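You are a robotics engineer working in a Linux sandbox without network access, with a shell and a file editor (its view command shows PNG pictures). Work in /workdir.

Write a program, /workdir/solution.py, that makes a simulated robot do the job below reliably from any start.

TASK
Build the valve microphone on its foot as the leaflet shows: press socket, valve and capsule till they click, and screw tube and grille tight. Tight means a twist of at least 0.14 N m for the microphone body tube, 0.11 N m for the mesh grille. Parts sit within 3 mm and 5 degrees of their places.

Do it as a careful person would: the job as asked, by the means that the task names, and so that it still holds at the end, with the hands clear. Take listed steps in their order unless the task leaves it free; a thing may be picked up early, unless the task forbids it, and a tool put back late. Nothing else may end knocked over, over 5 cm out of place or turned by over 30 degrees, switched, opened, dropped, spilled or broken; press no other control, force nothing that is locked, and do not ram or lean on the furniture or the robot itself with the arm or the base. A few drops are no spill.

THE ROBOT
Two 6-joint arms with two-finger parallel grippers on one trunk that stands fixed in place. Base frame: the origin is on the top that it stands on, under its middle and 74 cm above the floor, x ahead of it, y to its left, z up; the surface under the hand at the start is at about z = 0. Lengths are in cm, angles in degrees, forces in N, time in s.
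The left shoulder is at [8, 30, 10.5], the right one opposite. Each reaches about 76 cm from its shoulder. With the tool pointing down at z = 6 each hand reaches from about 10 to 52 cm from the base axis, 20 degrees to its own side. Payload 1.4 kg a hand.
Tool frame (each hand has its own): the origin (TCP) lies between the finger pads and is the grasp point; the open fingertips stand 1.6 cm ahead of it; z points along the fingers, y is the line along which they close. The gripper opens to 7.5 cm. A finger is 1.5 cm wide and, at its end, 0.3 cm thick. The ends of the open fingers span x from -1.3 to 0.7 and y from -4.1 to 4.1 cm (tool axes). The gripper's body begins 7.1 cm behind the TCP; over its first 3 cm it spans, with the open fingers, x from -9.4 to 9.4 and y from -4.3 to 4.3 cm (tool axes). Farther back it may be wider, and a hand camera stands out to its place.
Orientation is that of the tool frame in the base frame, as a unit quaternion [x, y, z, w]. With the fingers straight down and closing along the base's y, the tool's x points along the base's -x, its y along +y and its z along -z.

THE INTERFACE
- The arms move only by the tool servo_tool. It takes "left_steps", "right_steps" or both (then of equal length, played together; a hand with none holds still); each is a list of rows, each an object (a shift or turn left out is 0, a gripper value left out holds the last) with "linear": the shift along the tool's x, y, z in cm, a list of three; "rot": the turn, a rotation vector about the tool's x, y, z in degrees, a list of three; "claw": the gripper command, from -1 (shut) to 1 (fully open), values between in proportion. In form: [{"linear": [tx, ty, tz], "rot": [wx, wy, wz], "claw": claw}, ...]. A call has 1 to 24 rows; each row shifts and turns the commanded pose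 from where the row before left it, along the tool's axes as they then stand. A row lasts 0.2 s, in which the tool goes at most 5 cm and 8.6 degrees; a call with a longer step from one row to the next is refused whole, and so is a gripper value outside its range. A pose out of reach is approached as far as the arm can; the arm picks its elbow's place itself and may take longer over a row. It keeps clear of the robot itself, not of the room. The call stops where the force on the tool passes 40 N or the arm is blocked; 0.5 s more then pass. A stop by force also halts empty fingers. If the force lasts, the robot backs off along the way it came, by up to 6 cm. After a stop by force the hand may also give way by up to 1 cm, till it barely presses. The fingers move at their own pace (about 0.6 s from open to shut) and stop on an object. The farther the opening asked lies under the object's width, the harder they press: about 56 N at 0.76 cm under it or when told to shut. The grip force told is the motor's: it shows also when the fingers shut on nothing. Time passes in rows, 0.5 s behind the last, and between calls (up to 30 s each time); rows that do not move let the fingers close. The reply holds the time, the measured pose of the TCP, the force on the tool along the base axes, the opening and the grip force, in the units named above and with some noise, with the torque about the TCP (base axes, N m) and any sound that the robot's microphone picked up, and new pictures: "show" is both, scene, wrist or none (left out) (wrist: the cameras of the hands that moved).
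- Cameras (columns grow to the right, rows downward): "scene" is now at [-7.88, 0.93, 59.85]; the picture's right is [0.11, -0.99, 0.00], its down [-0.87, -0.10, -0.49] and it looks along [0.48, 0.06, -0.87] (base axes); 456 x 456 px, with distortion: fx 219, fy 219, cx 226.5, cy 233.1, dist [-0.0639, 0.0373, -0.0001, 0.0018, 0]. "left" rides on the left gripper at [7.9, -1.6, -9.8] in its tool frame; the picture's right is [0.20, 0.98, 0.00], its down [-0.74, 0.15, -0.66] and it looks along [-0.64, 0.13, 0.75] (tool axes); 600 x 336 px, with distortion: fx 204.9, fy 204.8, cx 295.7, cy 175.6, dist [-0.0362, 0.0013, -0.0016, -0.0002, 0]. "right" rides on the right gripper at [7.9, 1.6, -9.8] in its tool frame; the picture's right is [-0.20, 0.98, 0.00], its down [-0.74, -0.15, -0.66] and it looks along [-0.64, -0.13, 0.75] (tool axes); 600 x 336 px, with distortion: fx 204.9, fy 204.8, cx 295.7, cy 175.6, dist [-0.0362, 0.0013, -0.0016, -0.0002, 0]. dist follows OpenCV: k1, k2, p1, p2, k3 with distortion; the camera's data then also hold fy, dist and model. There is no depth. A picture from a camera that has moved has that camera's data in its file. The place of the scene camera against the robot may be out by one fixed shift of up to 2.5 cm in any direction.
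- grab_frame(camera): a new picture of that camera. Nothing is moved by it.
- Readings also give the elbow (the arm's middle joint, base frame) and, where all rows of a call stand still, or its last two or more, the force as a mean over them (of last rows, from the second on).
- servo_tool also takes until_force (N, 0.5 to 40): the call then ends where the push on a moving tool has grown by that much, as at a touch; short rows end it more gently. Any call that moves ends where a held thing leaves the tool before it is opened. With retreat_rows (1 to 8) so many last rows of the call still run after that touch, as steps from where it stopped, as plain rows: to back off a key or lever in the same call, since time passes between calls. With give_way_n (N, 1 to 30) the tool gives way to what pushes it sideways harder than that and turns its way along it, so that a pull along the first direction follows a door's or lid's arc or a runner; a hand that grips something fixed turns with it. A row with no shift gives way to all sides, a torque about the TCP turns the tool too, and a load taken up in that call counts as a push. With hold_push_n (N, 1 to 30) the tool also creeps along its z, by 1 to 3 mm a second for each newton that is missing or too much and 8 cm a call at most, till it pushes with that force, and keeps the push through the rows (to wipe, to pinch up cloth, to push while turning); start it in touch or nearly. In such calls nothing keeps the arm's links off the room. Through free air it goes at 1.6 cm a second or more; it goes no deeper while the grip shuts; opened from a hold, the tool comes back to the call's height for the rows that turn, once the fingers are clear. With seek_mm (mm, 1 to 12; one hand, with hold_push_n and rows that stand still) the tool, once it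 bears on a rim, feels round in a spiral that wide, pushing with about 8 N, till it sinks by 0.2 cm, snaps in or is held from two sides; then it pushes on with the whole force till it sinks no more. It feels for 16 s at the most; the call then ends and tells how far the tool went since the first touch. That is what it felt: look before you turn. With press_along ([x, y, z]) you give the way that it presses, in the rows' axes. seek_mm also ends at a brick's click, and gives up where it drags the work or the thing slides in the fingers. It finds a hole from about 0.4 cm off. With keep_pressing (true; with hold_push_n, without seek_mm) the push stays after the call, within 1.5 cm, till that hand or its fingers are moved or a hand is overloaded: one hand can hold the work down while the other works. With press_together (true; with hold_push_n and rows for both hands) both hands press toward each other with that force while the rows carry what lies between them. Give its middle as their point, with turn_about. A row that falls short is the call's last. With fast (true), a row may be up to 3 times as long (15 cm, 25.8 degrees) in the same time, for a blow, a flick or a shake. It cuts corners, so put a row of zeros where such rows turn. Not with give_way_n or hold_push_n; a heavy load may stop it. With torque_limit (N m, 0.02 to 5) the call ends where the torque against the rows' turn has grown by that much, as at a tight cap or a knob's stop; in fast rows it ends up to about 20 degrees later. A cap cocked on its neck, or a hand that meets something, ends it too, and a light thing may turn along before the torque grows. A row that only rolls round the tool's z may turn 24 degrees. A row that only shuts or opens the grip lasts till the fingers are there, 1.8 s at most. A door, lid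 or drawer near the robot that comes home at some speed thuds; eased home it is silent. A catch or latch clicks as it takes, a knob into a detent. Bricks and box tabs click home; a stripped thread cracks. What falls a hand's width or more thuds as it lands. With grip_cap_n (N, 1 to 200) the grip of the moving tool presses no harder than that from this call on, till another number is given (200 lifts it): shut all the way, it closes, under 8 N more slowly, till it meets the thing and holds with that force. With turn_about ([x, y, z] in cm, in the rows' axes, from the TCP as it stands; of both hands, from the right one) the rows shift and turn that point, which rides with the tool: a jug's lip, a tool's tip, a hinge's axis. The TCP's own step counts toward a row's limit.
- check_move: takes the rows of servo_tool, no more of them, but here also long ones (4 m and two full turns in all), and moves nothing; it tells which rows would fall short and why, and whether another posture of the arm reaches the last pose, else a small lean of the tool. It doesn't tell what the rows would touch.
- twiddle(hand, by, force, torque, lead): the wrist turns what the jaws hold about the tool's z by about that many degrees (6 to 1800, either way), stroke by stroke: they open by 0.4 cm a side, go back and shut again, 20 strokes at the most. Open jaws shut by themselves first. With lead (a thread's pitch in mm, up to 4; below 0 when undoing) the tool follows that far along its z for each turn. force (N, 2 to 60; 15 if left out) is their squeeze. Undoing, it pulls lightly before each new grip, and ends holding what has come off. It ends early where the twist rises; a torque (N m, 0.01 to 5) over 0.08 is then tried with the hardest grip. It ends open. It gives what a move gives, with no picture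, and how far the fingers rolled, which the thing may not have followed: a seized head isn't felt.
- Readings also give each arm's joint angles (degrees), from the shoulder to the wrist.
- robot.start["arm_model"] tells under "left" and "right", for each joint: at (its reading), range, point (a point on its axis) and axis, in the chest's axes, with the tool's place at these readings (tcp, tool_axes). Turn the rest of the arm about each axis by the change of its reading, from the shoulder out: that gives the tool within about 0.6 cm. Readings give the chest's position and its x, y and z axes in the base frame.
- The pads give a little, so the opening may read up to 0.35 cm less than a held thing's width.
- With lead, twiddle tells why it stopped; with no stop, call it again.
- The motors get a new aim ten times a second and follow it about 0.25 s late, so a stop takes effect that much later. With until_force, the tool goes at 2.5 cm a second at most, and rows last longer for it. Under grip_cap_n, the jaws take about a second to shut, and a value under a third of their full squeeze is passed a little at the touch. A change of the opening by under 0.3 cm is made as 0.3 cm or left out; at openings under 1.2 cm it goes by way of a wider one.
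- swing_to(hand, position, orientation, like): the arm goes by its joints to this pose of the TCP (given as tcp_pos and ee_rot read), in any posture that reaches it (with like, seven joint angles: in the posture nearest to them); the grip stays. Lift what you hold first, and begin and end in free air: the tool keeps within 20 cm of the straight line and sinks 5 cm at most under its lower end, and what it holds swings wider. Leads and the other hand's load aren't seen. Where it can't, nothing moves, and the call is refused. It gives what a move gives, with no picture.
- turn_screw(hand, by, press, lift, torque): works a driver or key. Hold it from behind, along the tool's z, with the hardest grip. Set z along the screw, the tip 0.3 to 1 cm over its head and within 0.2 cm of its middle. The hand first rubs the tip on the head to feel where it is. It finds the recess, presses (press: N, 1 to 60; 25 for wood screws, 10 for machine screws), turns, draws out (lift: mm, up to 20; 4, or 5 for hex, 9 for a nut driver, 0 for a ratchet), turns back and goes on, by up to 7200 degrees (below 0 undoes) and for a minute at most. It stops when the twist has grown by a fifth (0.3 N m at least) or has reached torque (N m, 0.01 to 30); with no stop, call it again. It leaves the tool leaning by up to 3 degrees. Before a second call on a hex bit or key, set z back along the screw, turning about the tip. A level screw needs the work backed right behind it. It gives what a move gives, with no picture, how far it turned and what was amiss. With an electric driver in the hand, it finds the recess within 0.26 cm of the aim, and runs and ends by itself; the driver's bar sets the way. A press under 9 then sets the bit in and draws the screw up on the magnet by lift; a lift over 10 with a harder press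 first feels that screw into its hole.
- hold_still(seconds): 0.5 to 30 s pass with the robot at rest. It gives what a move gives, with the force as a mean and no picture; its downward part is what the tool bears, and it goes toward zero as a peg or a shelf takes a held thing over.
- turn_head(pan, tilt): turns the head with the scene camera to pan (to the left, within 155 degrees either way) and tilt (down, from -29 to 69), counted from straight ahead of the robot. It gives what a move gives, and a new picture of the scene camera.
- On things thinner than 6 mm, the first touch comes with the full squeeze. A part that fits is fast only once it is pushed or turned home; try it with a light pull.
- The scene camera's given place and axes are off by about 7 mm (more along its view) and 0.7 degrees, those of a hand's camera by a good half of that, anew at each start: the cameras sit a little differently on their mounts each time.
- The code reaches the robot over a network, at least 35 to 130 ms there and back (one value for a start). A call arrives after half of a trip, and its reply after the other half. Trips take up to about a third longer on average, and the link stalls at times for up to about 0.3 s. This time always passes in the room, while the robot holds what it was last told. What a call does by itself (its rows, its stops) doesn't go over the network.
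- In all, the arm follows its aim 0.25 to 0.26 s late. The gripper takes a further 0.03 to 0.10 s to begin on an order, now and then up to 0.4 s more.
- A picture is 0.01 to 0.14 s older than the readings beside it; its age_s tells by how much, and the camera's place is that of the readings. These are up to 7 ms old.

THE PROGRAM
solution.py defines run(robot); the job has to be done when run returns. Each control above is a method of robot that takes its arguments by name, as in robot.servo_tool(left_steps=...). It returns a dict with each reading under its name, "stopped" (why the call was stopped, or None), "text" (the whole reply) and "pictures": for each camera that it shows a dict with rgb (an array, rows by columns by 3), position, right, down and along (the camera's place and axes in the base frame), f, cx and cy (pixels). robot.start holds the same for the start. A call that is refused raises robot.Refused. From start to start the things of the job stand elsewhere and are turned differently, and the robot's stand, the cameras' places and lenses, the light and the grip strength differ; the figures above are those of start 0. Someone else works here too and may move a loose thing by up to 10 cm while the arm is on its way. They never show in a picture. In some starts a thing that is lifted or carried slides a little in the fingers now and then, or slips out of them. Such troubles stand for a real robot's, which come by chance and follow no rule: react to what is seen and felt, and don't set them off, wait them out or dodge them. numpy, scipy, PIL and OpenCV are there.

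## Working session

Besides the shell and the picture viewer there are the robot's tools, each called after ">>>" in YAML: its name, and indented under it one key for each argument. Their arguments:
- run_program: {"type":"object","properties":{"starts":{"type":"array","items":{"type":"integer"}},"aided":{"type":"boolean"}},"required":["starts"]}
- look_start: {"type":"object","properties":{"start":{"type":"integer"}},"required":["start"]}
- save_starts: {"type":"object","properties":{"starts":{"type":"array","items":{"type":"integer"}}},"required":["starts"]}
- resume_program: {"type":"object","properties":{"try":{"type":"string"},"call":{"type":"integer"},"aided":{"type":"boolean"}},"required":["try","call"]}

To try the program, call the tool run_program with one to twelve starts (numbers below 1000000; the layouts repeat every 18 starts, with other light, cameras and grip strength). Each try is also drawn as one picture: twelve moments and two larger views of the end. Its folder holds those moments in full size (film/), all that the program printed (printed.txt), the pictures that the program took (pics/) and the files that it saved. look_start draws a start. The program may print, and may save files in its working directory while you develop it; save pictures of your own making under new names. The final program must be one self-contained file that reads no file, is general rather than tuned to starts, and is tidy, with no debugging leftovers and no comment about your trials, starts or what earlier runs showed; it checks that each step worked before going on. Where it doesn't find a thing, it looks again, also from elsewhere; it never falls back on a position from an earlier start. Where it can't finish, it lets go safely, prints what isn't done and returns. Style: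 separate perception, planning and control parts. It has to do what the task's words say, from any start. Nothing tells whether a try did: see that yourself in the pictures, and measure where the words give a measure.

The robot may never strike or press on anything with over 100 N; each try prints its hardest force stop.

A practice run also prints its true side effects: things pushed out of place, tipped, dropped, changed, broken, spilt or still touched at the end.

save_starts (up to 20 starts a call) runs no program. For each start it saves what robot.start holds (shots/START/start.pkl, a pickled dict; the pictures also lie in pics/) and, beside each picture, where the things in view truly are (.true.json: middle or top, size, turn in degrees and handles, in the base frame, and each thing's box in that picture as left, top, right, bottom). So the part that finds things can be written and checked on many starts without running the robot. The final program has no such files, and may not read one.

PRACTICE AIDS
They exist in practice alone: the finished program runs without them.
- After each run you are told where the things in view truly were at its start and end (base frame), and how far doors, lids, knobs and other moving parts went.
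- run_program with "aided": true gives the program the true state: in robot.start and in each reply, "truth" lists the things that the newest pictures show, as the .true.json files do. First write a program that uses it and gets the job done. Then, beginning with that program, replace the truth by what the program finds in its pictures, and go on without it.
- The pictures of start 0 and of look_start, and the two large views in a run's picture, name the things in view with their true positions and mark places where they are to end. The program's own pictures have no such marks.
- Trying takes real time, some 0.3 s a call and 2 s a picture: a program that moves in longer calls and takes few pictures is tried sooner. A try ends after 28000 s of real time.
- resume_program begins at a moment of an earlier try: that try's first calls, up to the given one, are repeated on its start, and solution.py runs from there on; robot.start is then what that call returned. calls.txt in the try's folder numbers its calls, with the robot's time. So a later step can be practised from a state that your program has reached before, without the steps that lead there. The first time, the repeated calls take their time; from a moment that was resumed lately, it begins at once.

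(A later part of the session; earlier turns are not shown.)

View /workdir/pics/all0.png

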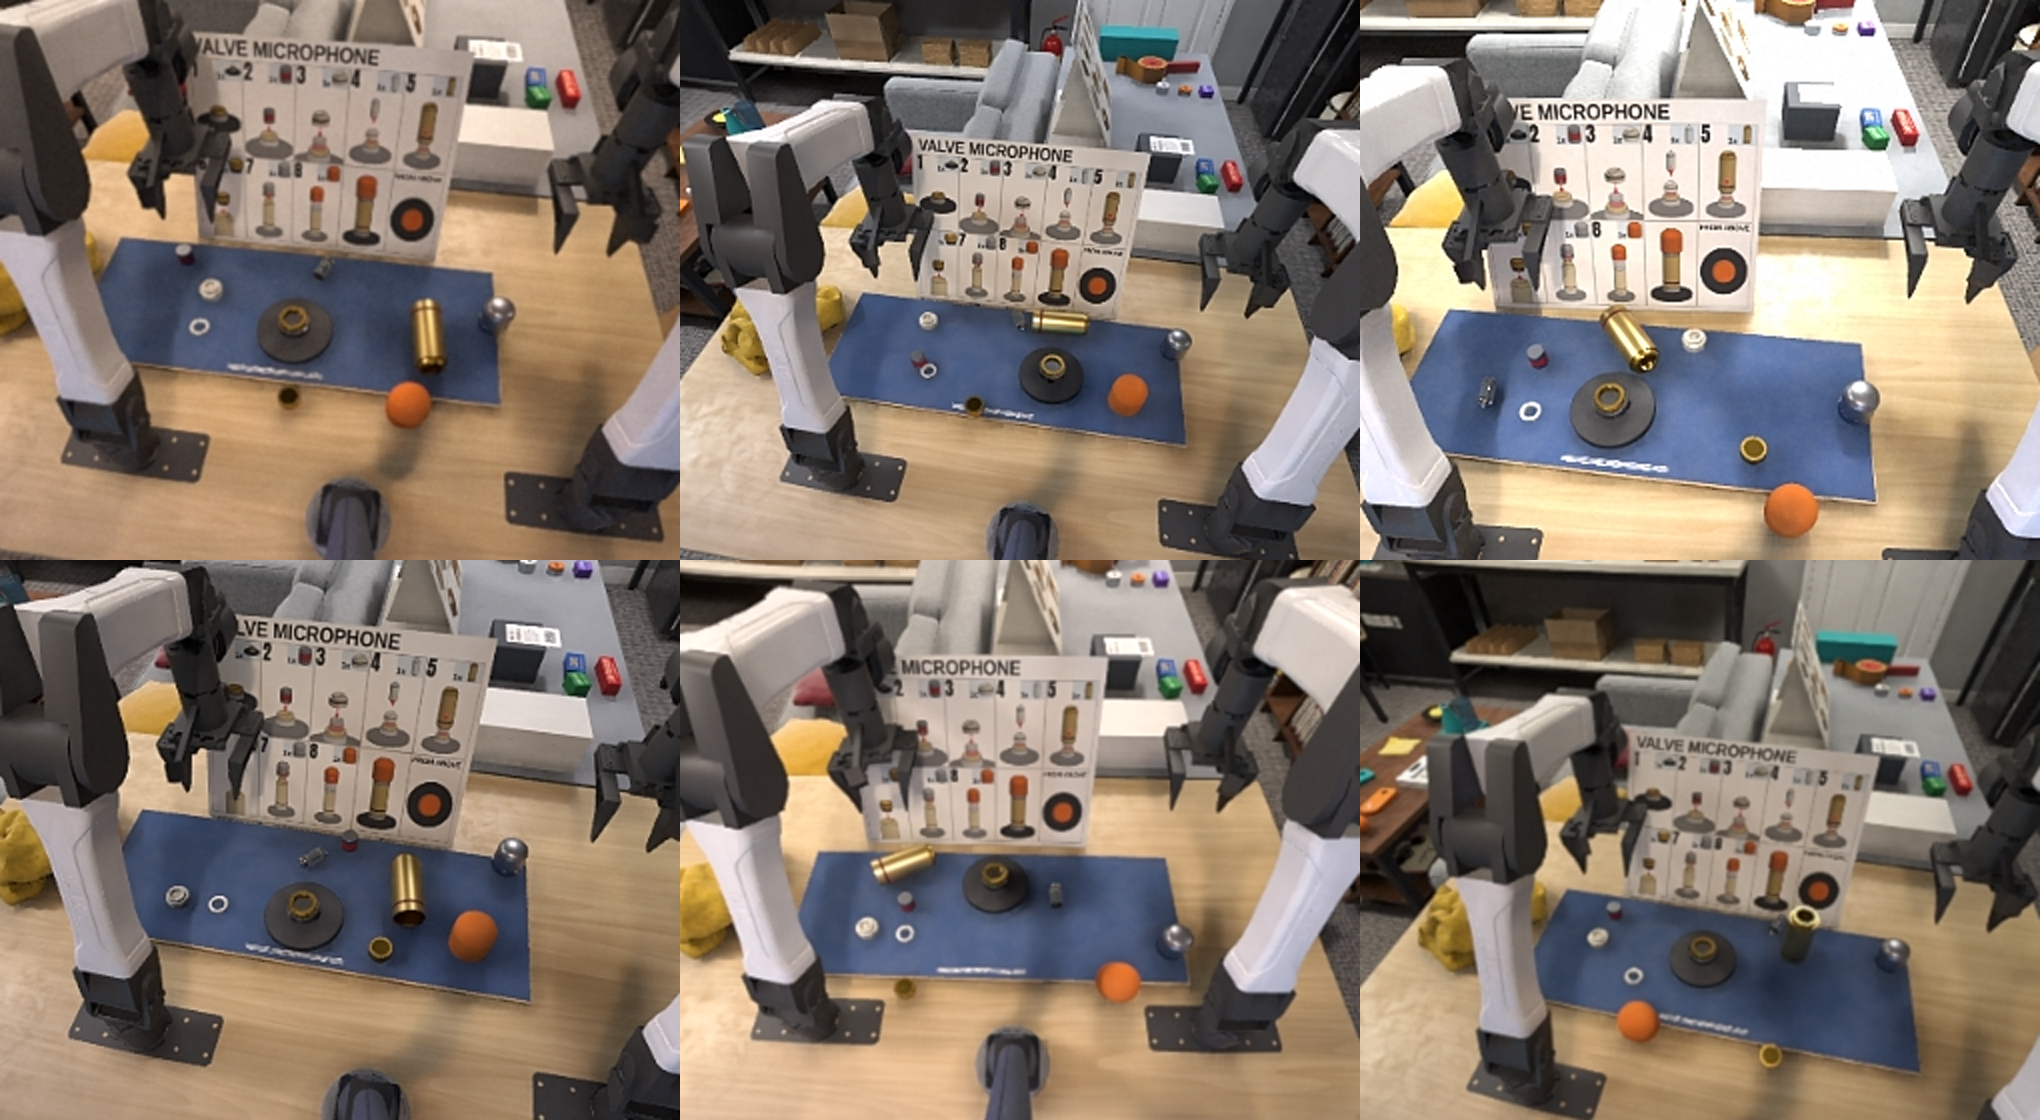

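View /workdir/pics/all1.png

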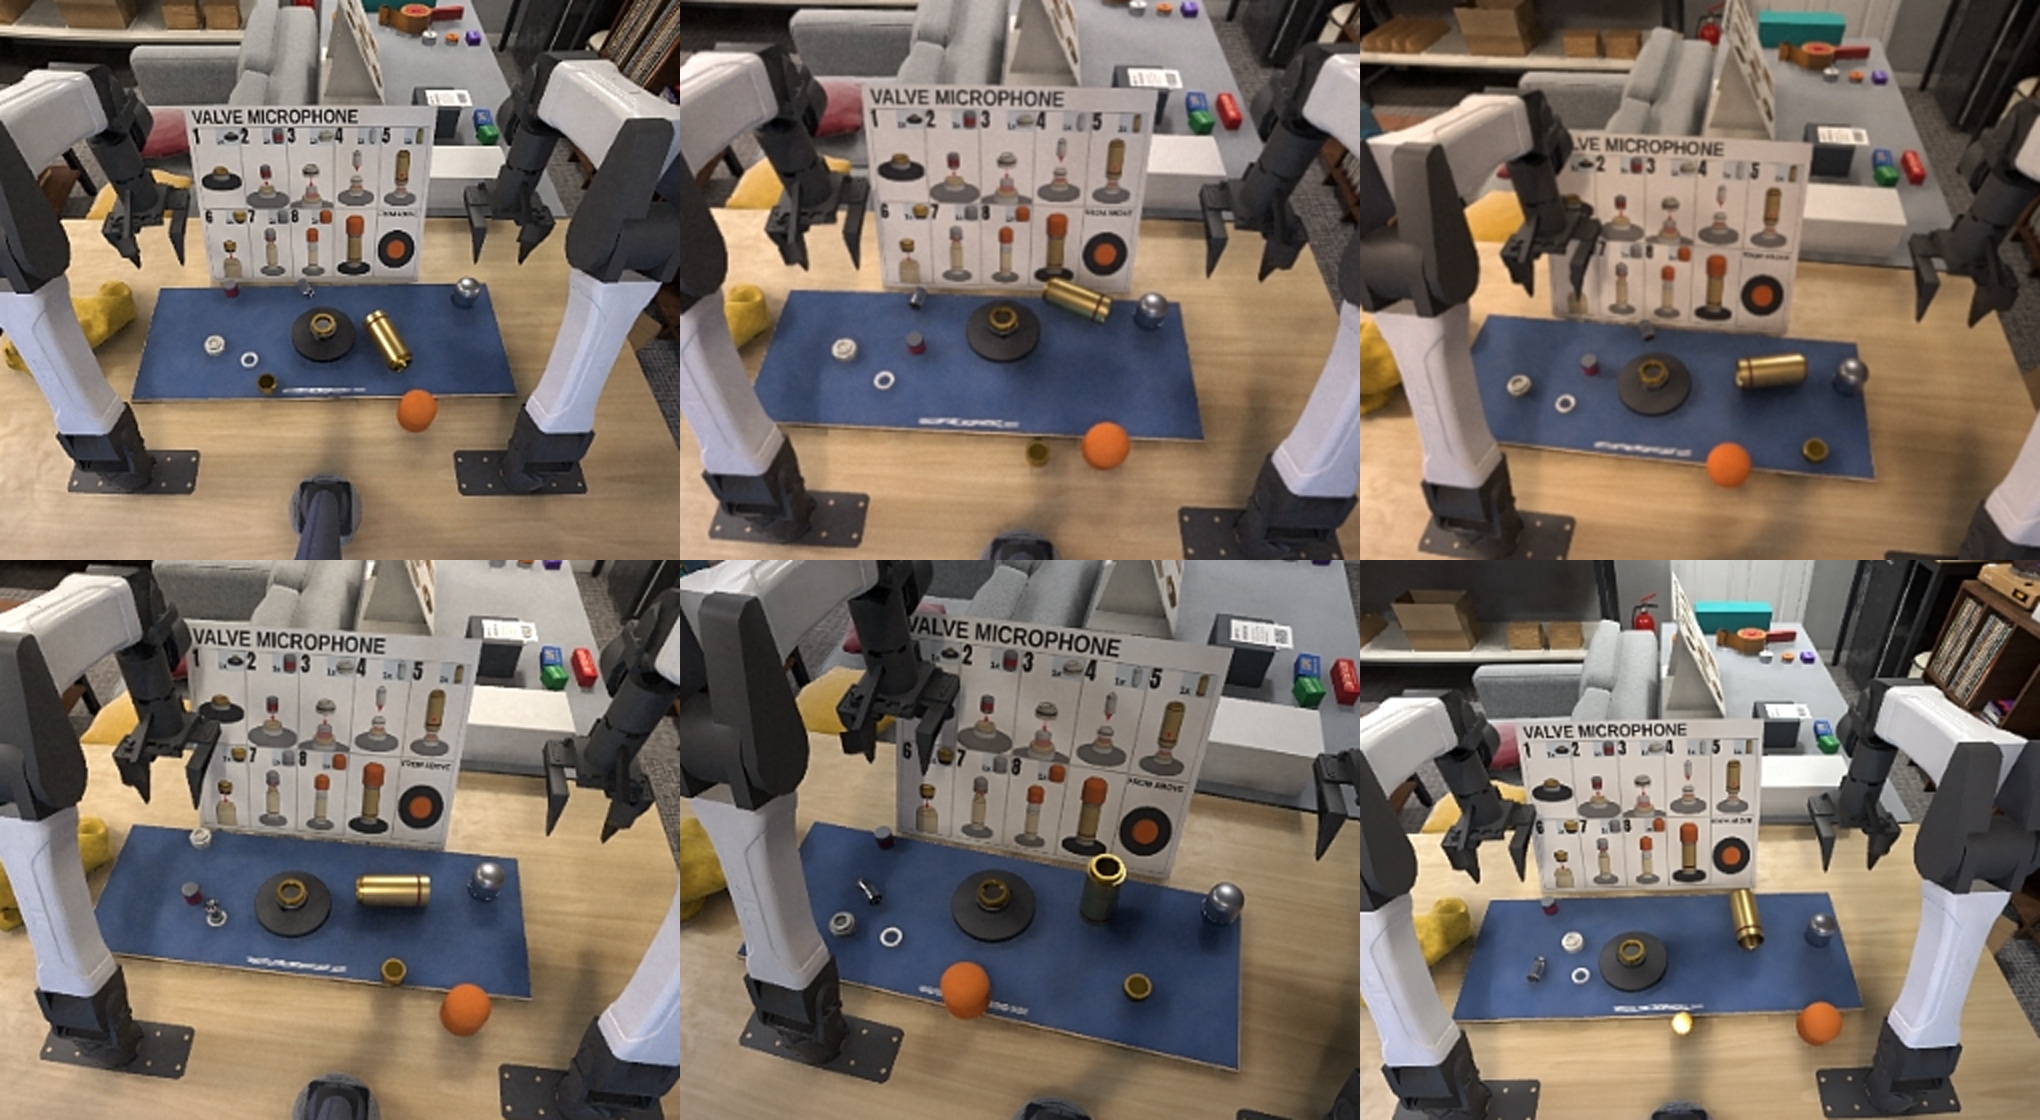

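View /workdir/pics/all2.png

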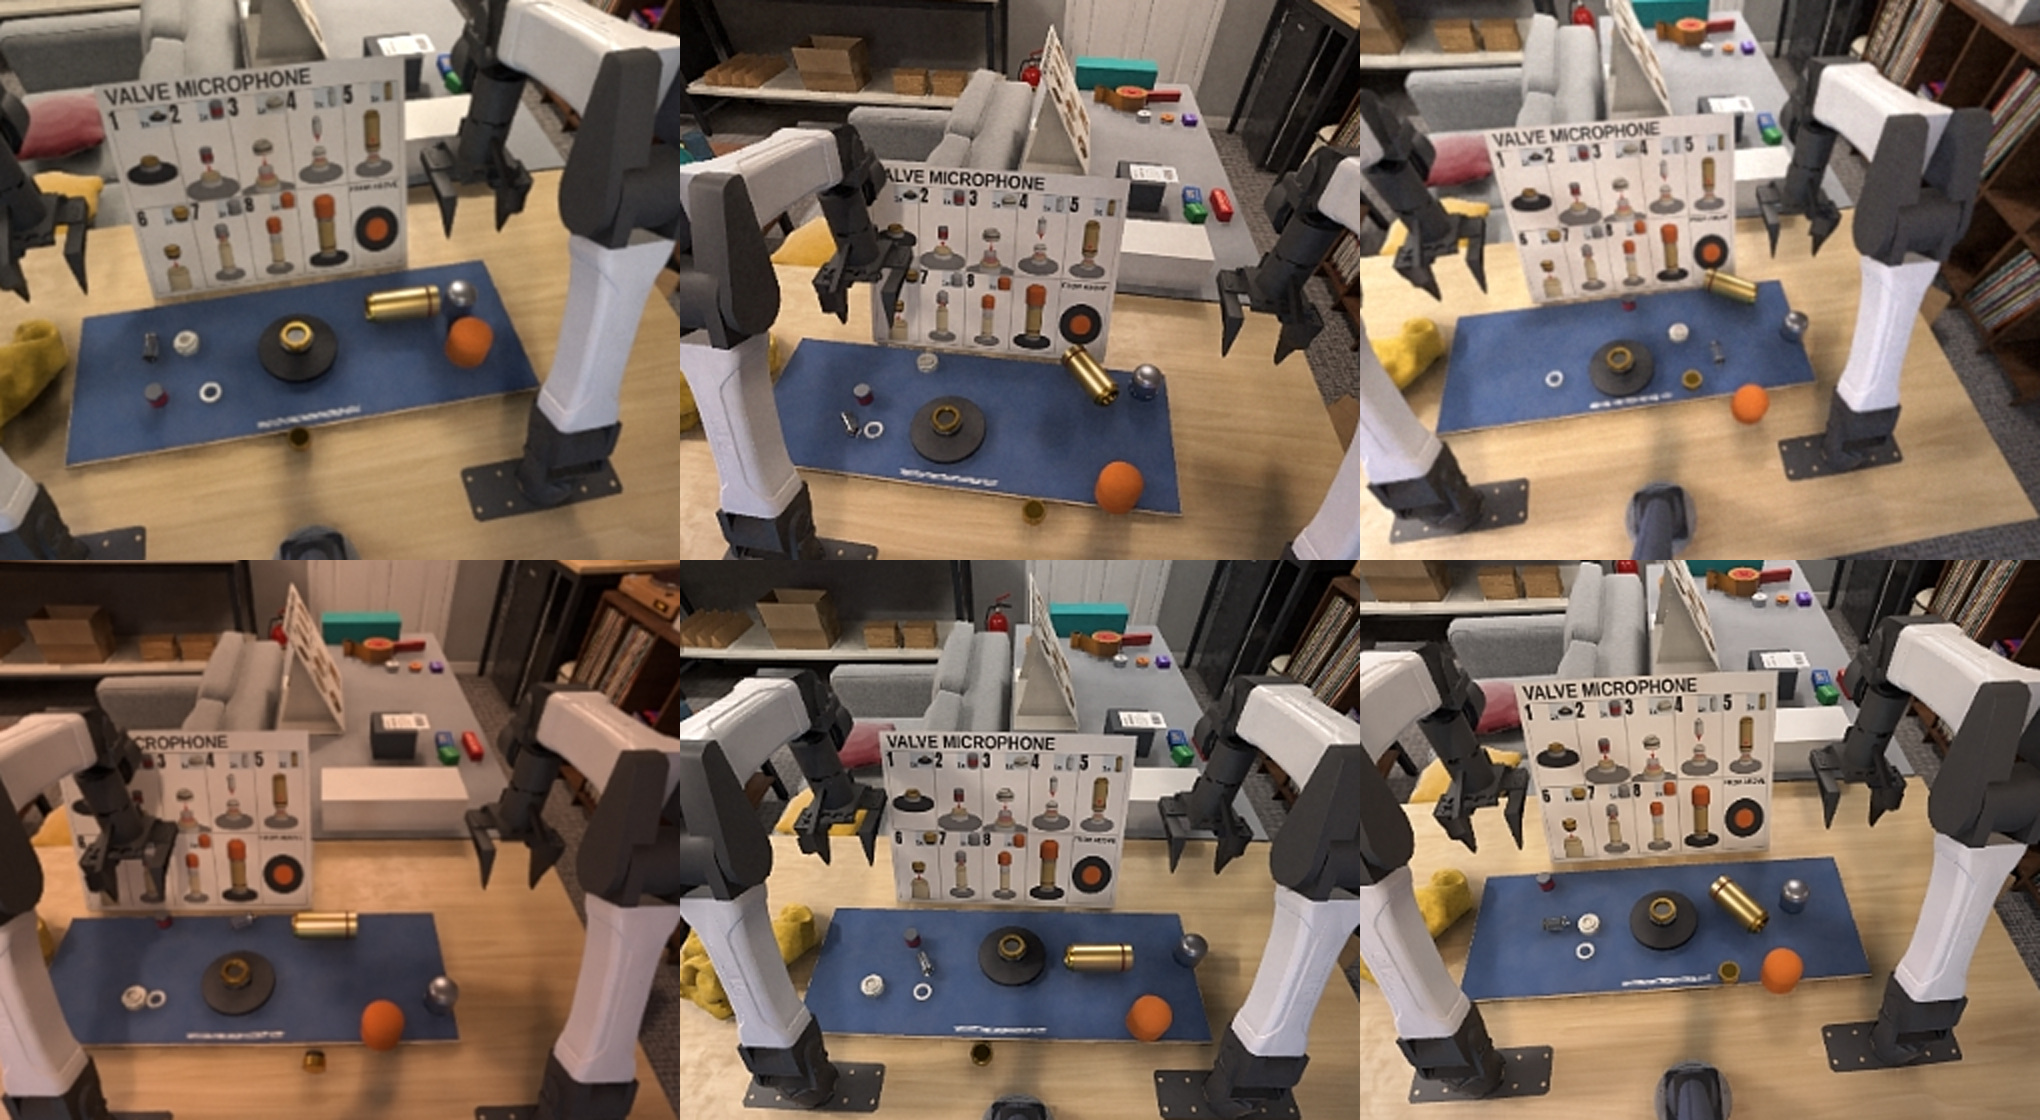

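```bash
mkdir -p /workdir/dev && cd /workdir && python3 -c "
import numpy,scipy,cv2,PIL;print(numpy.__version__,scipy.__version__,cv2.__version__,PIL.__version__)
print([m for m in ('dnn','ximgproc','aruco','SIFT_create','ml') if hasattr(cv2,m)])"; which gcc g++ cc clang
cat > dev/ex_base.py <<'EOF'
import numpy as np, pickle, time, os, sys
from scipy.spatial.transform import Rotation as Rot
def RV(v): return Rot.from_rotvec(np.asarray(v,float),degrees=True).as_matrix()
DOWN=np.diag([-1.,1,-1])
class Ex:
    def __init__(s,robot):
        s.r=robot; s.last=robot.start; s.log=[]
    def keep(s,tag,o):
        s.last=o; s.log.append((tag,o)); return o
    def save(s):
        pickle.dump(s.log,open('log.pkl','wb'))
    def pose(s,h):
        return np.array(s.last[h+'_tcp_pos'],float),Rot.from_quat(s.last[h+'_ee_rot']).as_matrix()
    def rows(s,p0,R0,p1,R1,step=2.5,ang=7):
        rv=Rot.from_matrix(R0.T@R1).as_rotvec(degrees=True)
        n=int(max(1,np.ceil(np.linalg.norm(p1-p0)/step),np.ceil(np.linalg.norm(rv)/ang)))
        out=[];R=R0
        for i in range(n):
            out.append(dict(linear=(R.T@(p1-p0)/n).tolist(),rot=(rv/n).tolist()));R=R@RV(rv/n)
        return out
    def go(s,h,p,R,show=None,tag='',step=2.5,ang=7,**kw):
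        p0,R0=s.pose(h); rows=s.rows(p0,R0,np.array(p,float),R,step,ang)
        while rows:
            a=dict(kw); a[h+'_steps']=rows[:24]; rows=rows[24:]
            if show and not rows: a['show']=show
            o=s.keep(tag,s.r.servo_tool(**a))
        p1,R1=s.pose(h)
        print(tag,h,'t',o['time'],'err',np.round(p1-p,2),np.round(Rot.from_matrix(R1@R.T).as_rotvec(degrees=True),1),'F',o[h+'_wrist_force'],'q',o[h+'_joint angles'],o['stopped'])
        return o
EOF
cat > dev/ex1.py <<'EOF'
def run(robot):
    e=Ex(robot); print(os.getcwd(), os.listdir('.'))
    print([m for m in dir(robot) if not m.startswith('_')])
    T={t['name']:t for t in robot.start['truth']}
    for i in range(3):
        o=e.keep('zero',robot.servo_tool(left_steps=[{}],right_steps=[{}])); print(o['left_tcp_pos'],o['right_tcp_pos'],o['time'])
    print(o['text']); print(list(o))
    e.go('left',[30,28,20],DOWN,tag='up')
    e.go('left',[37,19,20],DOWN,show='wrist',tag='leaf1')
    e.go('left',[39,19,22],RV([0,-30,0])@DOWN,show='wrist',tag='leaf1')
    e.go('left',[39,8,22],RV([0,-30,0])@DOWN,show='wrist',tag='leaf2')
    e.go('left',[40,19,14],RV([0,-30,0])@DOWN,show='wrist',tag='leaf3')
    e.go('left',[40,8,14],RV([0,-30,0])@DOWN,show='wrist',tag='leaf4')
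    e.go('left',[27,11,14],DOWN,show='both',tag='foot')
    e.go('left',[25,11,9],DOWN,show='wrist',tag='foot')
    e.go('left',[31,25,9],DOWN,tag='x')
    e.go('left',[31,25.8,6],DOWN,show='wrist',tag='socket')
    e.go('left',[38,30,8],DOWN,show='wrist',tag='trans')
    e.go('left',[37,9,9],DOWN,tag='x')
    e.go('left',[38,8.4,6.5],DOWN,show='wrist',tag='valve')
    e.go('left',[25,20,14],DOWN,tag='x')
    e.go('left',[16,10,7],RV([0,0,-60])@DOWN,show='wrist',tag='capsule')
    e.go('left',[25,25,16],DOWN,tag='x')
    e.go('right',[31,-19,11],DOWN,show='wrist',tag='grille')
    e.go('right',[24,-9,11],DOWN,show='wrist',tag='tube')
    e.go('right',[16,-7,12],RV([0,0,60])@DOWN,show='wrist',tag='foam')
    e.save()
EOF
cat dev/ex_base.py dev/ex1.py > solution.py
```

```text
2.3.5 1.16.1 4.12.0 12.3.0
['dnn', 'aruco', 'SIFT_create', 'ml']which: no gcc in (/usr/local/sbin:/usr/local/bin:/usr/sbin:/usr/bin:/sbin:/bin)
which: no g++ in (/usr/local/sbin:/usr/local/bin:/usr/sbin:/usr/bin:/sbin:/bin)
which: no cc in (/usr/local/sbin:/usr/local/bin:/usr/sbin:/usr/bin:/sbin:/bin)
which: no clang in (/usr/local/sbin:/usr/local/bin:/usr/sbin:/usr/bin:/sbin:/bin)
```

>>> run_program:
  starts: [0]
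  aided: true

```text
start 0: the program ran to its end; ended at 34 s after 22 calls; force stops 0; side effects: none; picture: runs/003_start0/film.png
truly, at the start (base frame, cm): microphone foot middle [26.9, 11.1, 3.2], turned -102.0 degrees; output transformer middle [38.9, 31.8, 2.5], turned 127.0 degrees; foam pop shield middle [15.9, -6.4, 3.3], turned -170.0 degrees; valve socket middle [32.8, 25.8, 2.0], turned 16.0 degrees; glass valve middle [39.2, 8.4, 2.2], turned -174.0 degrees; microphone body tube middle [27.0, -8.8, 3.5], turned -179.0 degrees; microphone capsule middle [15.7, 10.0, 1.1], turned 101.0 degrees; mesh grille middle [32.5, -19.2, 3.5], turned 0.0 degrees; microphone kit board middle [30.8, 12.9, 0.8], turned -90.0 degrees; microphone leaflet middle [54.6, 10.8, 13.3], turned -90.0 degrees; yellow kids t-shirt middle [31.2, 57.7, 2.7], its own corners (two of the hem, then the upper outer ends) [[24.3, 59.2, 0.1], [37.8, 68.7, 0.7], [38.8, 55.0, 0.2], [31.0, 56.4, 0.1]], the middle of its top edge [37.4, 54.9, 0.6], 20% lying open; stickers stock case middle [73.5, -15.0, 4.0], turned 0.0 degrees
truly, at the end (base frame, cm): microphone foot middle [26.9, 11.1, 3.2], turned -102.0 degrees; output transformer middle [38.9, 31.8, 2.5], turned 127.0 degrees; foam pop shield middle [15.9, -6.4, 3.3], turned -170.0 degrees; valve socket middle [32.8, 25.8, 2.0], turned 16.0 degrees; glass valve middle [39.2, 8.4, 2.2], turned -174.0 degrees; microphone body tube middle [27.0, -8.8, 3.5], turned -179.0 degrees; microphone capsule middle [15.7, 10.0, 1.1], turned 101.0 degrees; mesh grille middle [32.5, -19.2, 3.5], turned 0.0 degrees; microphone kit board middle [30.8, 12.9, 0.8], turned -90.0 degrees; microphone leaflet middle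 [54.6, 10.8, 13.3], turned -90.0 degrees; yellow kids t-shirt middle [31.2, 57.7, 2.7], its own corners (two of the hem, then the upper outer ends) [[24.3, 59.2, 0.1], [37.8, 68.7, 0.7], [38.8, 55.0, 0.2], [31.0, 56.4, 0.1]], the middle of its top edge [37.4, 54.9, 0.6], 20% lying open
right joints allow a turn about the tool's z of", 'chest position', 'chest axes', 'head pan, tilt', 'truth', 'pictures']
up left t 3.8 err [ 3.22  0.54 -2.63] [-0.7 -0.3 -0.1] F [4.6, 0.9, 1.5] q [2.3, 10.4, 0.0, 82.0, 87.2, 89.3, 2.2] None
leaf1 left t 4.6 err [-3.89  8.55 -2.64] [-0.8 -0.2 -0.6] F [0.0, 0.7, -0.9] q [4.2, 10.5, 0.0, 82.0, 87.3, 89.3, 3.6] None
leaf1 left t 6.2 err [-0.53  0.09 -1.01] [ 1.1  3.6 -0.9] F [0.2, 1.1, -1.9] q [21.0, 4.3, 0.0, 81.6, 69.4, 99.6, 17.8] None
leaf2 left t 7.7 err [ 0.75 -0.05  1.2 ] [-1.4 -3.5  0.2] F [-3.3, 3.9, -3.7] q [37.5, 15.2, 0.0, 65.1, 71.3, 108.8, 33.3] None
leaf3 left t 9.5 err [-0.47  0.39 -0.36] [2.  1.5 2.4] F [2.2, -2.1, 1.5] q [21.1, 2.5, 0.0, 100.9, 50.7, 102.7, 20.1] None
leaf4 left t 11.0 err [ 0.28 -0.28  0.72] [-1.9 -1.8 -2.2] F [-2.5, 3.6, -2.6] q [36.3, 12.4, 0.0, 88.2, 51.4, 105.8, 30.7] None
foot left t 12.8 err [ 0.84 -0.18 -0.27] [ 1.7 -0.9  0.9] F [3.1, -1.6, 1.1] q [37.1, 11.8, 0.0, 88.6, 79.8, 92.0, 38.0] None
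foot left t 14.0 err [-1.01  0.42  0.33] [1.3 2.2 0. ] F [3.2, -1.7, 1.4] q [39.5, 6.9, 0.0, 104.9, 70.6, 89.6, 39.4] None
x left t 15.9 err [-0.58 -0.49 -0.11] [-0.9 -0.5  1.5] F [-1.2, -0.4, 0.0] q [10.0, 4.7, 0.0, 108.0, 66.8, 89.1, 11.5] None
socket left t 16.9 err [ 0.26 -0.43  0.43] [-1.1 -0.6 -0.7] F [0.1, -1.5, 1.3] q [8.4, 7.2, 0.0, 110.8, 61.3, 88.9, 7.7] None
trans left t 18.3 err [ 0.37 -0.29 -0.46] [-0.7 -1.4 -0.1] F [-3.2, -0.3, -1.5] q [0.2, 20.5, 0.0, 91.4, 66.7, 89.3, 0.0] None
x left t 20.6 err [ 0.    0.56 -0.06] [-0.5  0.5 -1.5] F [-4.2, 2.7, -3.0] q [29.9, 31.5, 0.0, 72.5, 76.3, 89.5, 28.4] None
valve left t 21.6 err [-0.56  0.48  0.13] [0.8 1.6 0.3] F [-2.8, 1.9, -0.1] q [30.4, 35.1, 0.0, 72.3, 74.4, 89.9, 30.7] None
x left t 23.8 err [ 0.56 -1.23 -0.32] [-0.5 -1.5  1.1] F [2.2, -1.0, 2.0] q [25.1, -3.1, 0.0, 104.7, 76.8, 90.2, 26.2] None
capsule left t 26.1 err [-0.6   0.84  0.32] [0.7 0.5 1. ] F [0.6, -0.1, 1.6] q [62.9, -1.2, 0.0, 117.8, 64.2, 89.8, 3.9] None
x left t 28.5 err [ 0.42 -0.52 -0.67] [ 0.3 -0.6 -2.5] F [-3.4, 0.2, -2.4] q [13.7, -6.1, 0.0, 103.8, 81.8, 90.4, 11.2] None
grille right t 30.2 err [-0.11  0.02  0.  ] [0.5 1.3 1.1] F [3.7, 1.5, 0.9] q [20.3, 10.0, 0.0, 97.3, 73.7, 89.1, 19.2] None
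tube right t 31.8 err [ 0.02 -0.1  -0.31] [-0.5 -0.1  0.5] F [-0.4, 0.1, -0.2] q [43.2, 7.8, 0.0, 100.4, 72.0, 90.3, 42.7] None
foam right t 34.2 err [ 0.28  0.44 -0.96] [-1.2 -0.3 -3.5] F [0.1, 0.0, -2.5] q [65.3, 6.9, 0.0, 100.8, 73.3, 90.7, 8.8] None
```

```bash
cd /workdir; ls runs/003_start0 runs/003_start0/pics; head -c 2500 runs/003_start0/printed.txt; head -8 runs/003_start0/calls.txt | cut -c1-300
```

```text
runs/003_start0:
calls.txt
film
film.png
log.pkl
pics
printed.txt
solution.py

runs/003_start0/pics:
000_left.json
000_left.png
000_right.json
000_right.png
000_scene.json
000_scene.png
005_left.json
005_left.png
006_left.json
006_left.png
008_left.json
008_left.png
009_left.json
009_left.png
010_left.json
010_left.png
011_left.json
011_left.png
011_scene.json
011_scene.png
012_left.json
012_left.png
014_left.json
014_left.png
015_left.json
015_left.png
018_left.json
018_left.png
021_left.json
021_left.png
023_right.json
023_right.png
025_right.json
025_right.png
026_right.json
026_right.png
/workdir/runs/003_start0 ['.link', 'solution.py', 'printed.txt', 'pics']
['Refused', 'start']
[39.65, 29.34, 11.53] [39.79, -29.48, 12.19] 0.8
[39.65, 29.34, 11.53] [39.79, -29.48, 12.19] 1.5
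[39.65, 29.34, 11.53] [39.79, -29.48, 12.19] 2.3
time: 2.3
left_tcp_pos: [39.65, 29.34, 11.53]
left_ee_rot: [-0.002, 1.0, -0.007, -0.007]
left_wrist_force: [-0.1, 0.5, -0.4]
left_mean force: [-0.21, -0.42, -0.37]
left_torque: [-0.02, 0.01, -0.01]
left_width: 7.5
left_finger_force: 0.1
left_joint angles: [0.6, 25.1, 0.0, 76.3, 79.5, 89.2, 0.9]
left_elbow: [19.19, 29.9, 34.38]
right_tcp_pos: [39.79, -29.48, 12.19]
right_ee_rot: [0.003, 1.0, 0.006, -0.011]
right_wrist_force: [-0.4, -0.4, -0.7]
right_mean force: [-0.16, -0.05, 0.11]
right_torque: [-0.02, -0.01, 0.03]
right_width: 7.5
right_finger_force: 0.0
right_joint angles: [0.5, 25.9, 0.0, 73.5, 81.8, 89.3, 0.9]
right_elbow: [19.49, -29.9, 34.19]
left joints allow a turn about the tool's z of: [120.0, -120.0]
right joints allow a turn about the tool's z of: [120.0, -120.0]
chest position: [-0.02, -0.0, 10.49]
chest axes: [[1.0, 0.0, 0.0], [0.0, 1.0, 0.0], [0.0, 0.0, 1.0]]
head pan, tilt: [6.5, 60.9]
['stopped', 'text', 'time', 'left_tcp_pos', 'left_ee_rot', 'left_wrist_force', 'left_mean force', 'left_torque', 'left_width', 'left_finger_force', 'left_joint angles', 'left_elbow', 'right_tcp_pos', 'right_ee_rot', 'right_wrist_force', 'right_mean force', 'right_torque', 'right_width', 'right_finger_force', 'right_joint angles', 'right_elbow', "left joints allow a turn about the tool's z of", "right joints allow a turn about the tool's z of", 'chest position', 'chest axes', 'head pan, tilt', 'truth', 'pictures']
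up left t 3.8 err [ 3.22  0.54 -2.63] [-0.7 -0.3 -0.1] F [4.6, 0.9, 1.5] q [2.3, 10.4, 0.0, 82.0, 87.2, 89.3, 2.2] None
leaf1 left t 4.6 err [-3.89  8.55 -2.64] [-0.8 -0.2 -0.6] F [0.0, 0.7, -0.9] q [4.2, 10.5, 0.0, 82.0, 87.3, 89.3, 3.6] None
leaf1 left t 6.2 err [-0.53  0.09 -1.01] [ 1.1  3.6 -0.9] F [0.2, 1.1, -1.9] q [21.0, 4.3, 0.0, 81.6, 69.4, 99.6, 17.8] None
leaf2 left t 7.7 err [ 0.75 -0.05  1.2 ] [-1.4 -3.5  0.2] F [-3.3, 3.9, -3.7] q [37.5, 15.2, 0.0, 65.1, 71.3, 108.8, 33.3] None
leaf3 left t 9.5 err [-0.47  0.39 -0.36] [2.  1.5 2.4] F [2.2, -2.1, 1.5] q [21.1, 2.5, 0.0, 100.9, 50.7, 102.7, 20.1] None
leaf4 left t 11.0 err [ 0.28 -0.28  0.72] [-1.9 -1.8 -2.2] F [-2.5, 3.6, -2.6] q [36.3, 12.4, 0.0, 88.2, 51.4, 105.8, 30.7] None
foot left t 12.8 err [ 0.84 -0.18 -0.27] [ 1.7 -0.9  0.9] F [3.1, -1.6, 1.11 0.8 s servo_tool
2 1.5 s servo_tool
3 2.3 s servo_tool
4 3.8 s servo_tool
5 4.6 s servo_tool
6 6.2 s servo_tool
7 7.7 s servo_tool
8 9.5 s servo_tool
```

```bash
cd /workdir; cat > dev/mont.py <<'EOF'
import sys,cv2,numpy as np
# mont.py out cols scale files...   (file may be path:x0,y0,x1,y1)
out,cols,sc=sys.argv[1],int(sys.argv[2]),float(sys.argv[3]); ims=[]
for f in sys.argv[4:]:
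    c=None
    if ':' in f: f,c=f.split(':'); c=list(map(int,c.split(',')))
    im=cv2.imread(f)
    if c: im=im[c[1]:c[3],c[0]:c[2]]
    im=cv2.resize(im,None,fx=sc,fy=sc,interpolation=cv2.INTER_CUBIC)
    cv2.putText(im,f.split('/')[-1][:-4],(3,12),0,0.45,(0,255,0),1); ims.append(im)
H=max(i.shape[0] for i in ims);W=max(i.shape[1] for i in ims)
rows=(len(ims)+cols-1)//cols; M=np.zeros((rows*H,cols*W,3),np.uint8)
for k,i in enumerate(ims): M[k//cols*H:k//cols*H+i.shape[0],k%cols*W:k%cols*W+i.shape[1]]=i
cv2.imwrite(out,M)
EOF
P=runs/003_start0/pics; python3 dev/mont.py pics/m.png 2 1.5 $P/006_left.png $P/008_left.png $P/009_left.png $P/010_left.png; python3 dev/mont.py pics/m2.png 3 1 $P/011_left.png $P/012_left.png $P/014_left.png $P/015_left.png $P/018_left.png $P/021_left.png $P/023_right.png $P/025_right.png $P/026_right.png
```

```text
(no output)
```

View /workdir/pics/m.png

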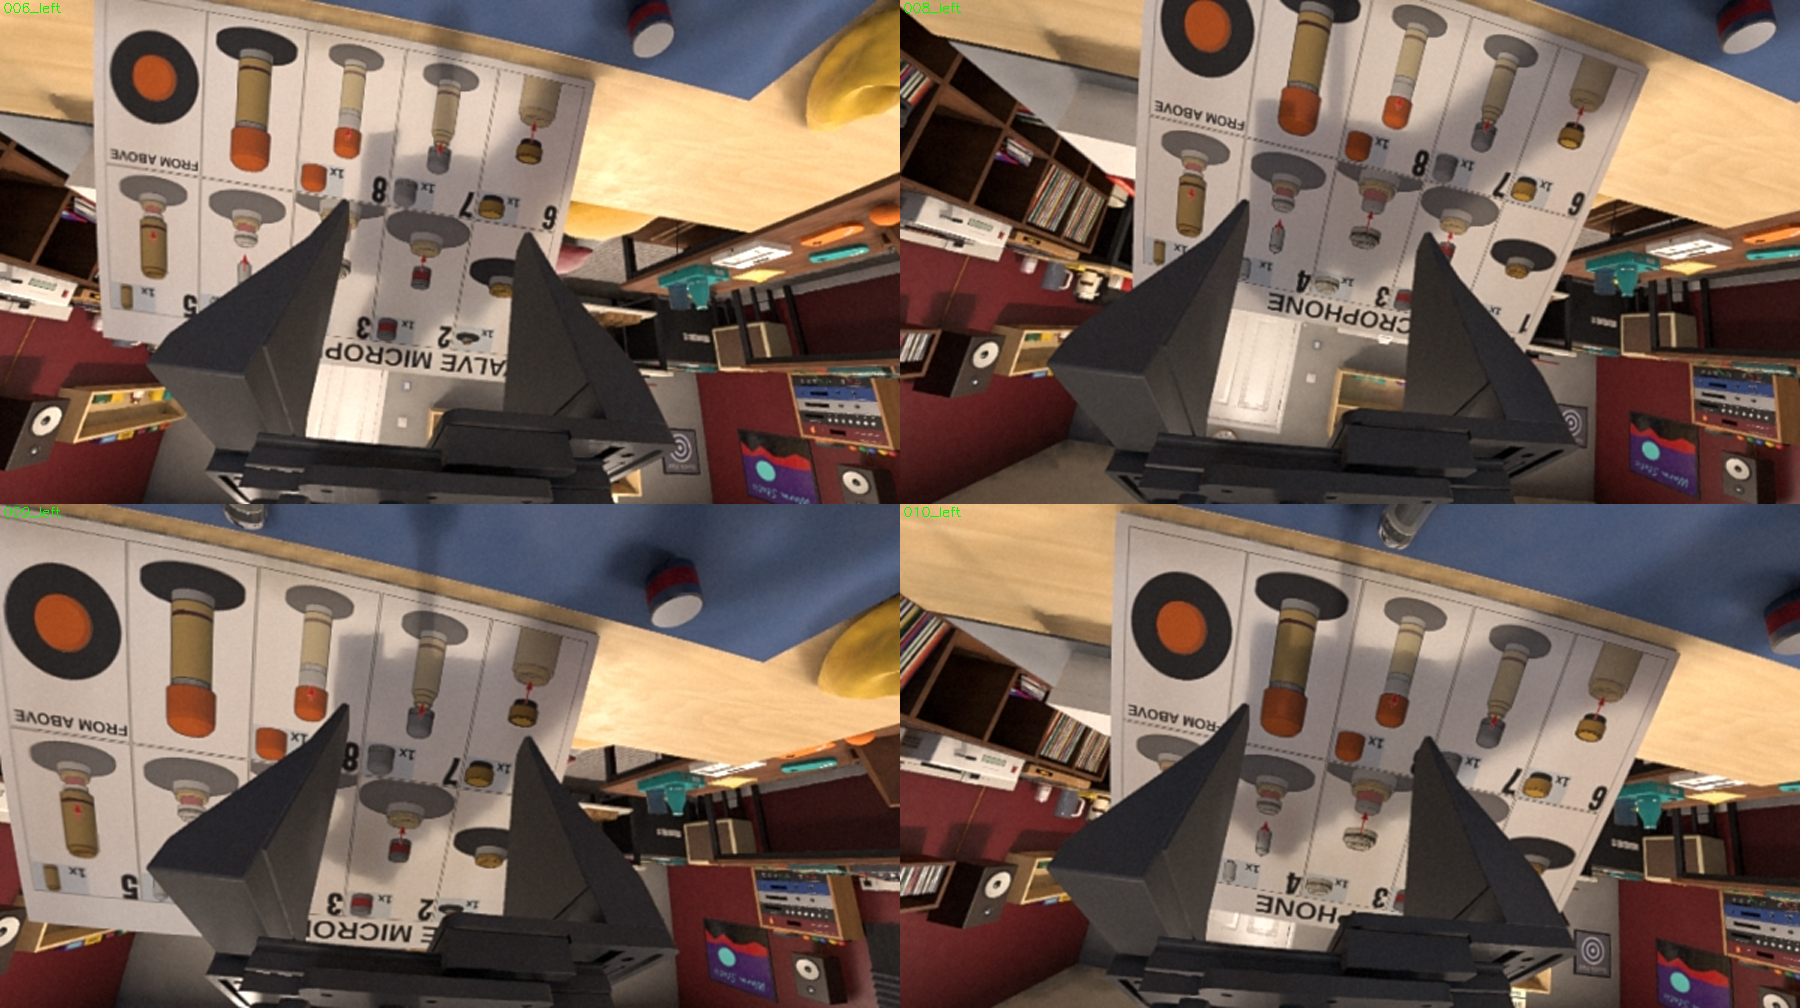

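View /workdir/pics/m2.png

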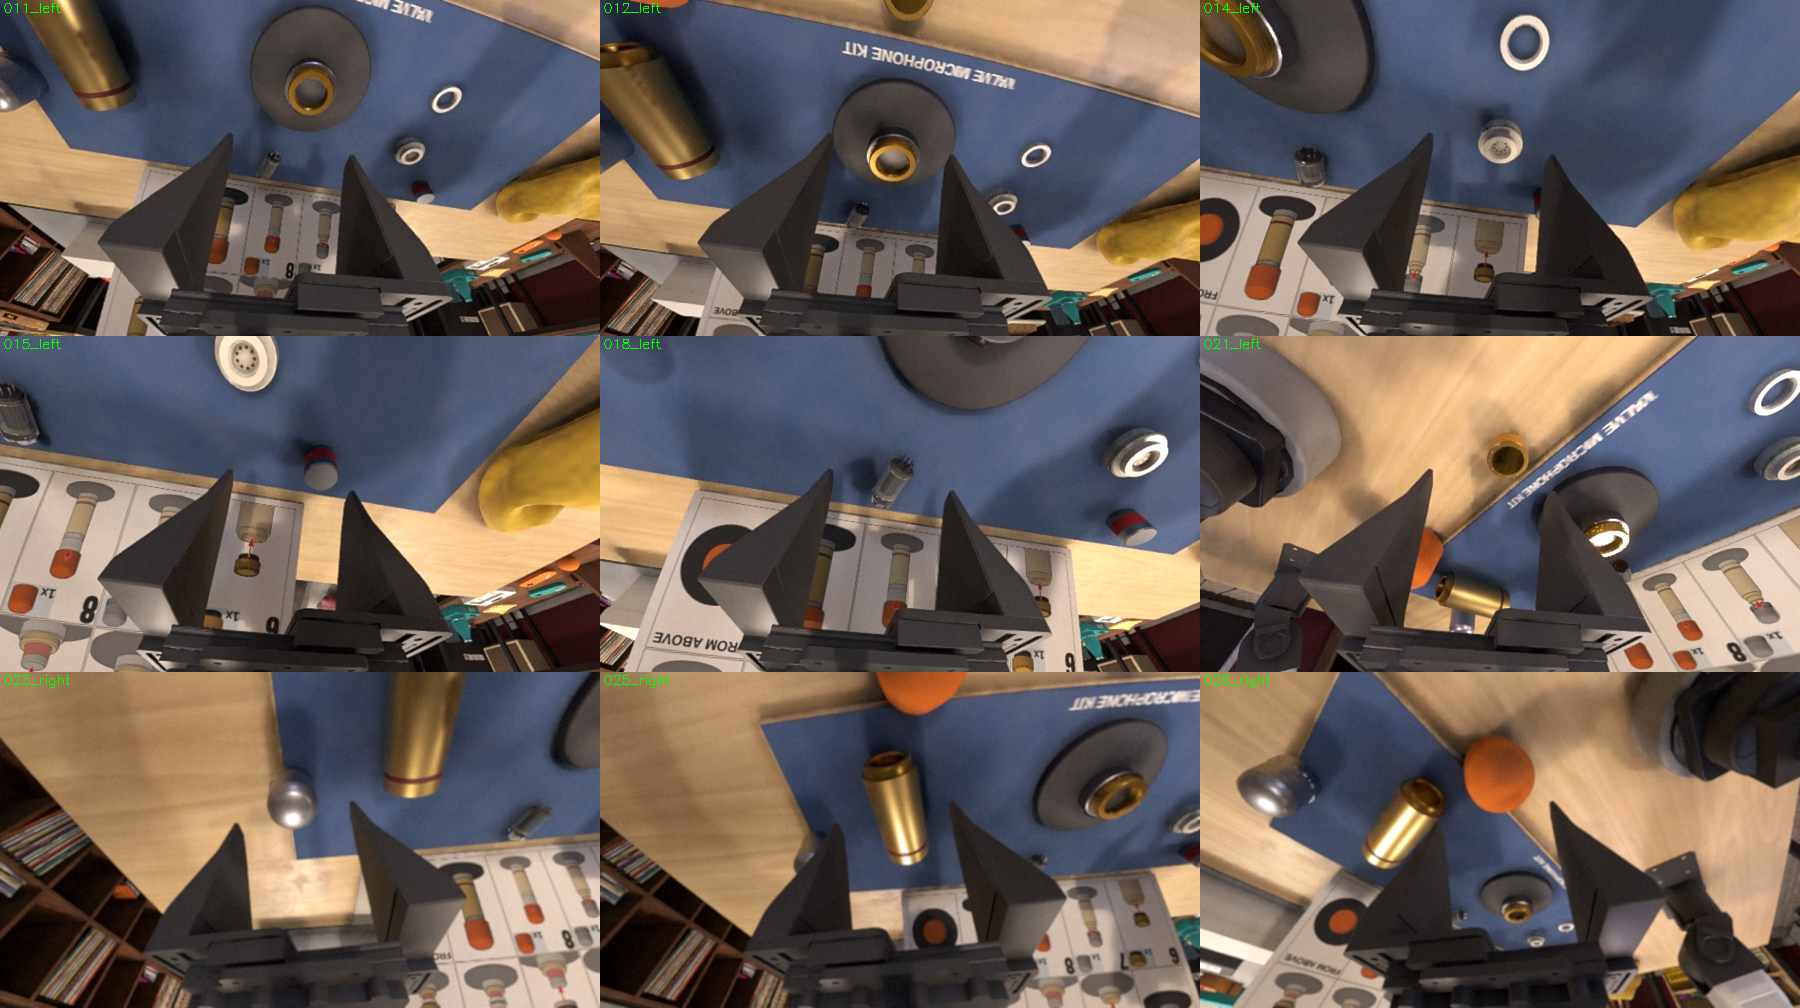

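```bash
cd /workdir; P=runs/003_start0/pics; python3 dev/mont.py pics/m.png 4 4 $P/012_left.png:238,95,348,205 $P/014_left.png:0,0,110,110 $P/014_left.png:245,85,355,195 $P/015_left.png:190,0,300,110 $P/018_left.png:240,90,350,200 $P/018_left.png:480,85,590,195  $P/009_left.png:395,0,505,110 $P/021_left.png:250,65,360,175 $P/025_right.png:240,70,350,200 $P/026_right.png:20,60,130,170 $P/009_left.png:305,90,415,200 $P/010_left.png:200,140,330,250
cat > dev/kin.py <<'EOF'
import numpy as np
from scipy.spatial.transform import Rotation as Rot
def RV(v): return Rot.from_rotvec(np.asarray(v,float),degrees=True).as_matrix()
DOWN=np.diag([-1.,1,-1])
def skew(a): return np.array([[0,-a[2],a[1]],[a[2],0,-a[0]],[-a[1],a[0],0.]])
class Chain:
    def __init__(s,m,chest):
        k=[i for i,a in enumerate(m['axis']) if np.linalg.norm(a)>.5]; s.k=k
        s.at=np.array(m['at'])[k]; s.lim=np.array(m['range'])[k]; s.pt=np.array(m['point'])[k]+chest
        ax=np.array(m['axis'])[k]; s.ax=ax/np.linalg.norm(ax,axis=1)[:,None]
        s.K=[skew(a) for a in s.ax]; s.K2=[K@K for K in s.K]
        s.p0=np.array(m['tcp'])+chest; u,_,vt=np.linalg.svd(np.array(m['tool_axes']).T); s.R0=u@vt
    def fk(s,q,full=False):
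        R=np.eye(3);t=np.zeros(3);A=[];P=[]
        for i,a in enumerate(np.radians(q-s.at)):
            A.append(R@s.ax[i]);P.append(R@s.pt[i]+t)
            Ri=np.eye(3)+np.sin(a)*s.K[i]+(1-np.cos(a))*s.K2[i]
            t=t+R@(s.pt[i]-Ri@s.pt[i]);R=R@Ri
        p=R@s.p0+t
        if full: return p,R@s.R0,np.array(A),np.array(P)
        return p,R@s.R0
    def jac(s,q):
        p,R,A,P=s.fk(q,True); return p,R,np.vstack([np.cross(A,p-P).T,A.T])
    def ik(s,p,R,q=None,margin=0):
        q=s.at.copy() if q is None else q.copy()
        for it in range(60):
            p1,R1,J=s.jac(q); e=np.r_[p-p1,15*Rot.from_matrix(R@R1.T).as_rotvec()]
            if np.abs(e).max()<2e-3: break
            J[3:]*=15; d=np.linalg.solve(J.T@J+.3*np.eye(6),J.T@e); d*=min(1,.4/np.abs(d).max())
            q=q+np.degrees(d)
        ok=np.abs(e).max()<.02
        return q,(np.minimum(q-s.lim[:,0],s.lim[:,1]-q).min() if ok else -99)
EOF
python3 -c "
import sys;sys.path.insert(0,'dev')
from kin import *;import pickle
d=pickle.load(open('shots/0/start.pkl','rb'));c=Chain(d['arm_model']['left'],np.array([0,0,10.5]))
L=pickle.load(open('runs/003_start0/log.pkl','rb'))
for t,o in L[2::4]:
    q=np.array(o['left_joint angles'])[c.k];p,R=c.fk(q);print(np.round(p-o['left_tcp_pos'],2),np.round(Rot.from_matrix(R@Rot.from_quat(o['left_ee_rot']).as_matrix().T).as_rotvec(degrees=True),2))
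print('max z, tool down; rows: roll; cols radius')
rs=range(14,52,4);print('    ',list(rs))
for roll in (0,45,90,110):
  row=[]
  for r in rs:
    best=0
    for z in np.arange(22,4,-.5):
      q,m=c.ik(np.array([6+r,30,z]),RV([0,0,roll])@DOWN)
      if m>0: best=z;break
    row.append(float(best))
  print(roll,row)
for pitch in (5,10,20,30):
  row=[]
  for r in rs:
    best=0
    for z in np.arange(40,4,-.5):
      q,m=c.ik(np.array([6+r,30,z]),RV([0,-pitch,0])@DOWN)
      if m>0: best=z;break
    row.append(float(best))
  print('pitch',pitch,row)
"
```

```text
[-0.03  0.   -0.04] [0.01 0.11 0.08]
[0.02 0.01 0.03] [-0.02 -0.1  -0.  ]
[ 0.02 -0.04  0.01] [-0.05 -0.07 -0.09]
[-0.02  0.04 -0.02] [ 0.17  0.05 -0.01]
[0.   0.02 0.01] [-0.06 -0.    0.02]
max z, tool down; rows: roll; cols radius
     [14, 18, 22, 26, 30, 34, 38, 42, 46, 50]
0 [16.5, 17.5, 18.0, 17.5, 16.5, 15.0, 12.5, 9.0, 0.0, 0.0]
45 [16.0, 17.0, 17.5, 17.5, 17.0, 15.5, 13.5, 10.0, 5.0, 0.0]
90 [15.0, 16.5, 17.5, 18.0, 17.5, 16.5, 15.0, 12.5, 9.0, 0.0]
110 [14.0, 16.0, 17.0, 17.5, 17.5, 17.0, 16.0, 13.5, 10.5, 6.0]
pitch 5 [17.5, 19.0, 19.5, 19.5, 19.0, 17.5, 15.5, 12.5, 7.5, 0.0]
pitch 10 [19.0, 20.5, 21.5, 21.5, 21.0, 20.0, 18.5, 15.5, 11.5, 4.5]
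pitch 20 [22.0, 24.0, 25.5, 26.0, 25.5, 25.0, 23.5, 21.5, 18.5, 13.5]
pitch 30 [26.0, 28.0, 29.5, 30.5, 30.5, 30.0, 29.0, 27.0, 24.5, 20.0]
```

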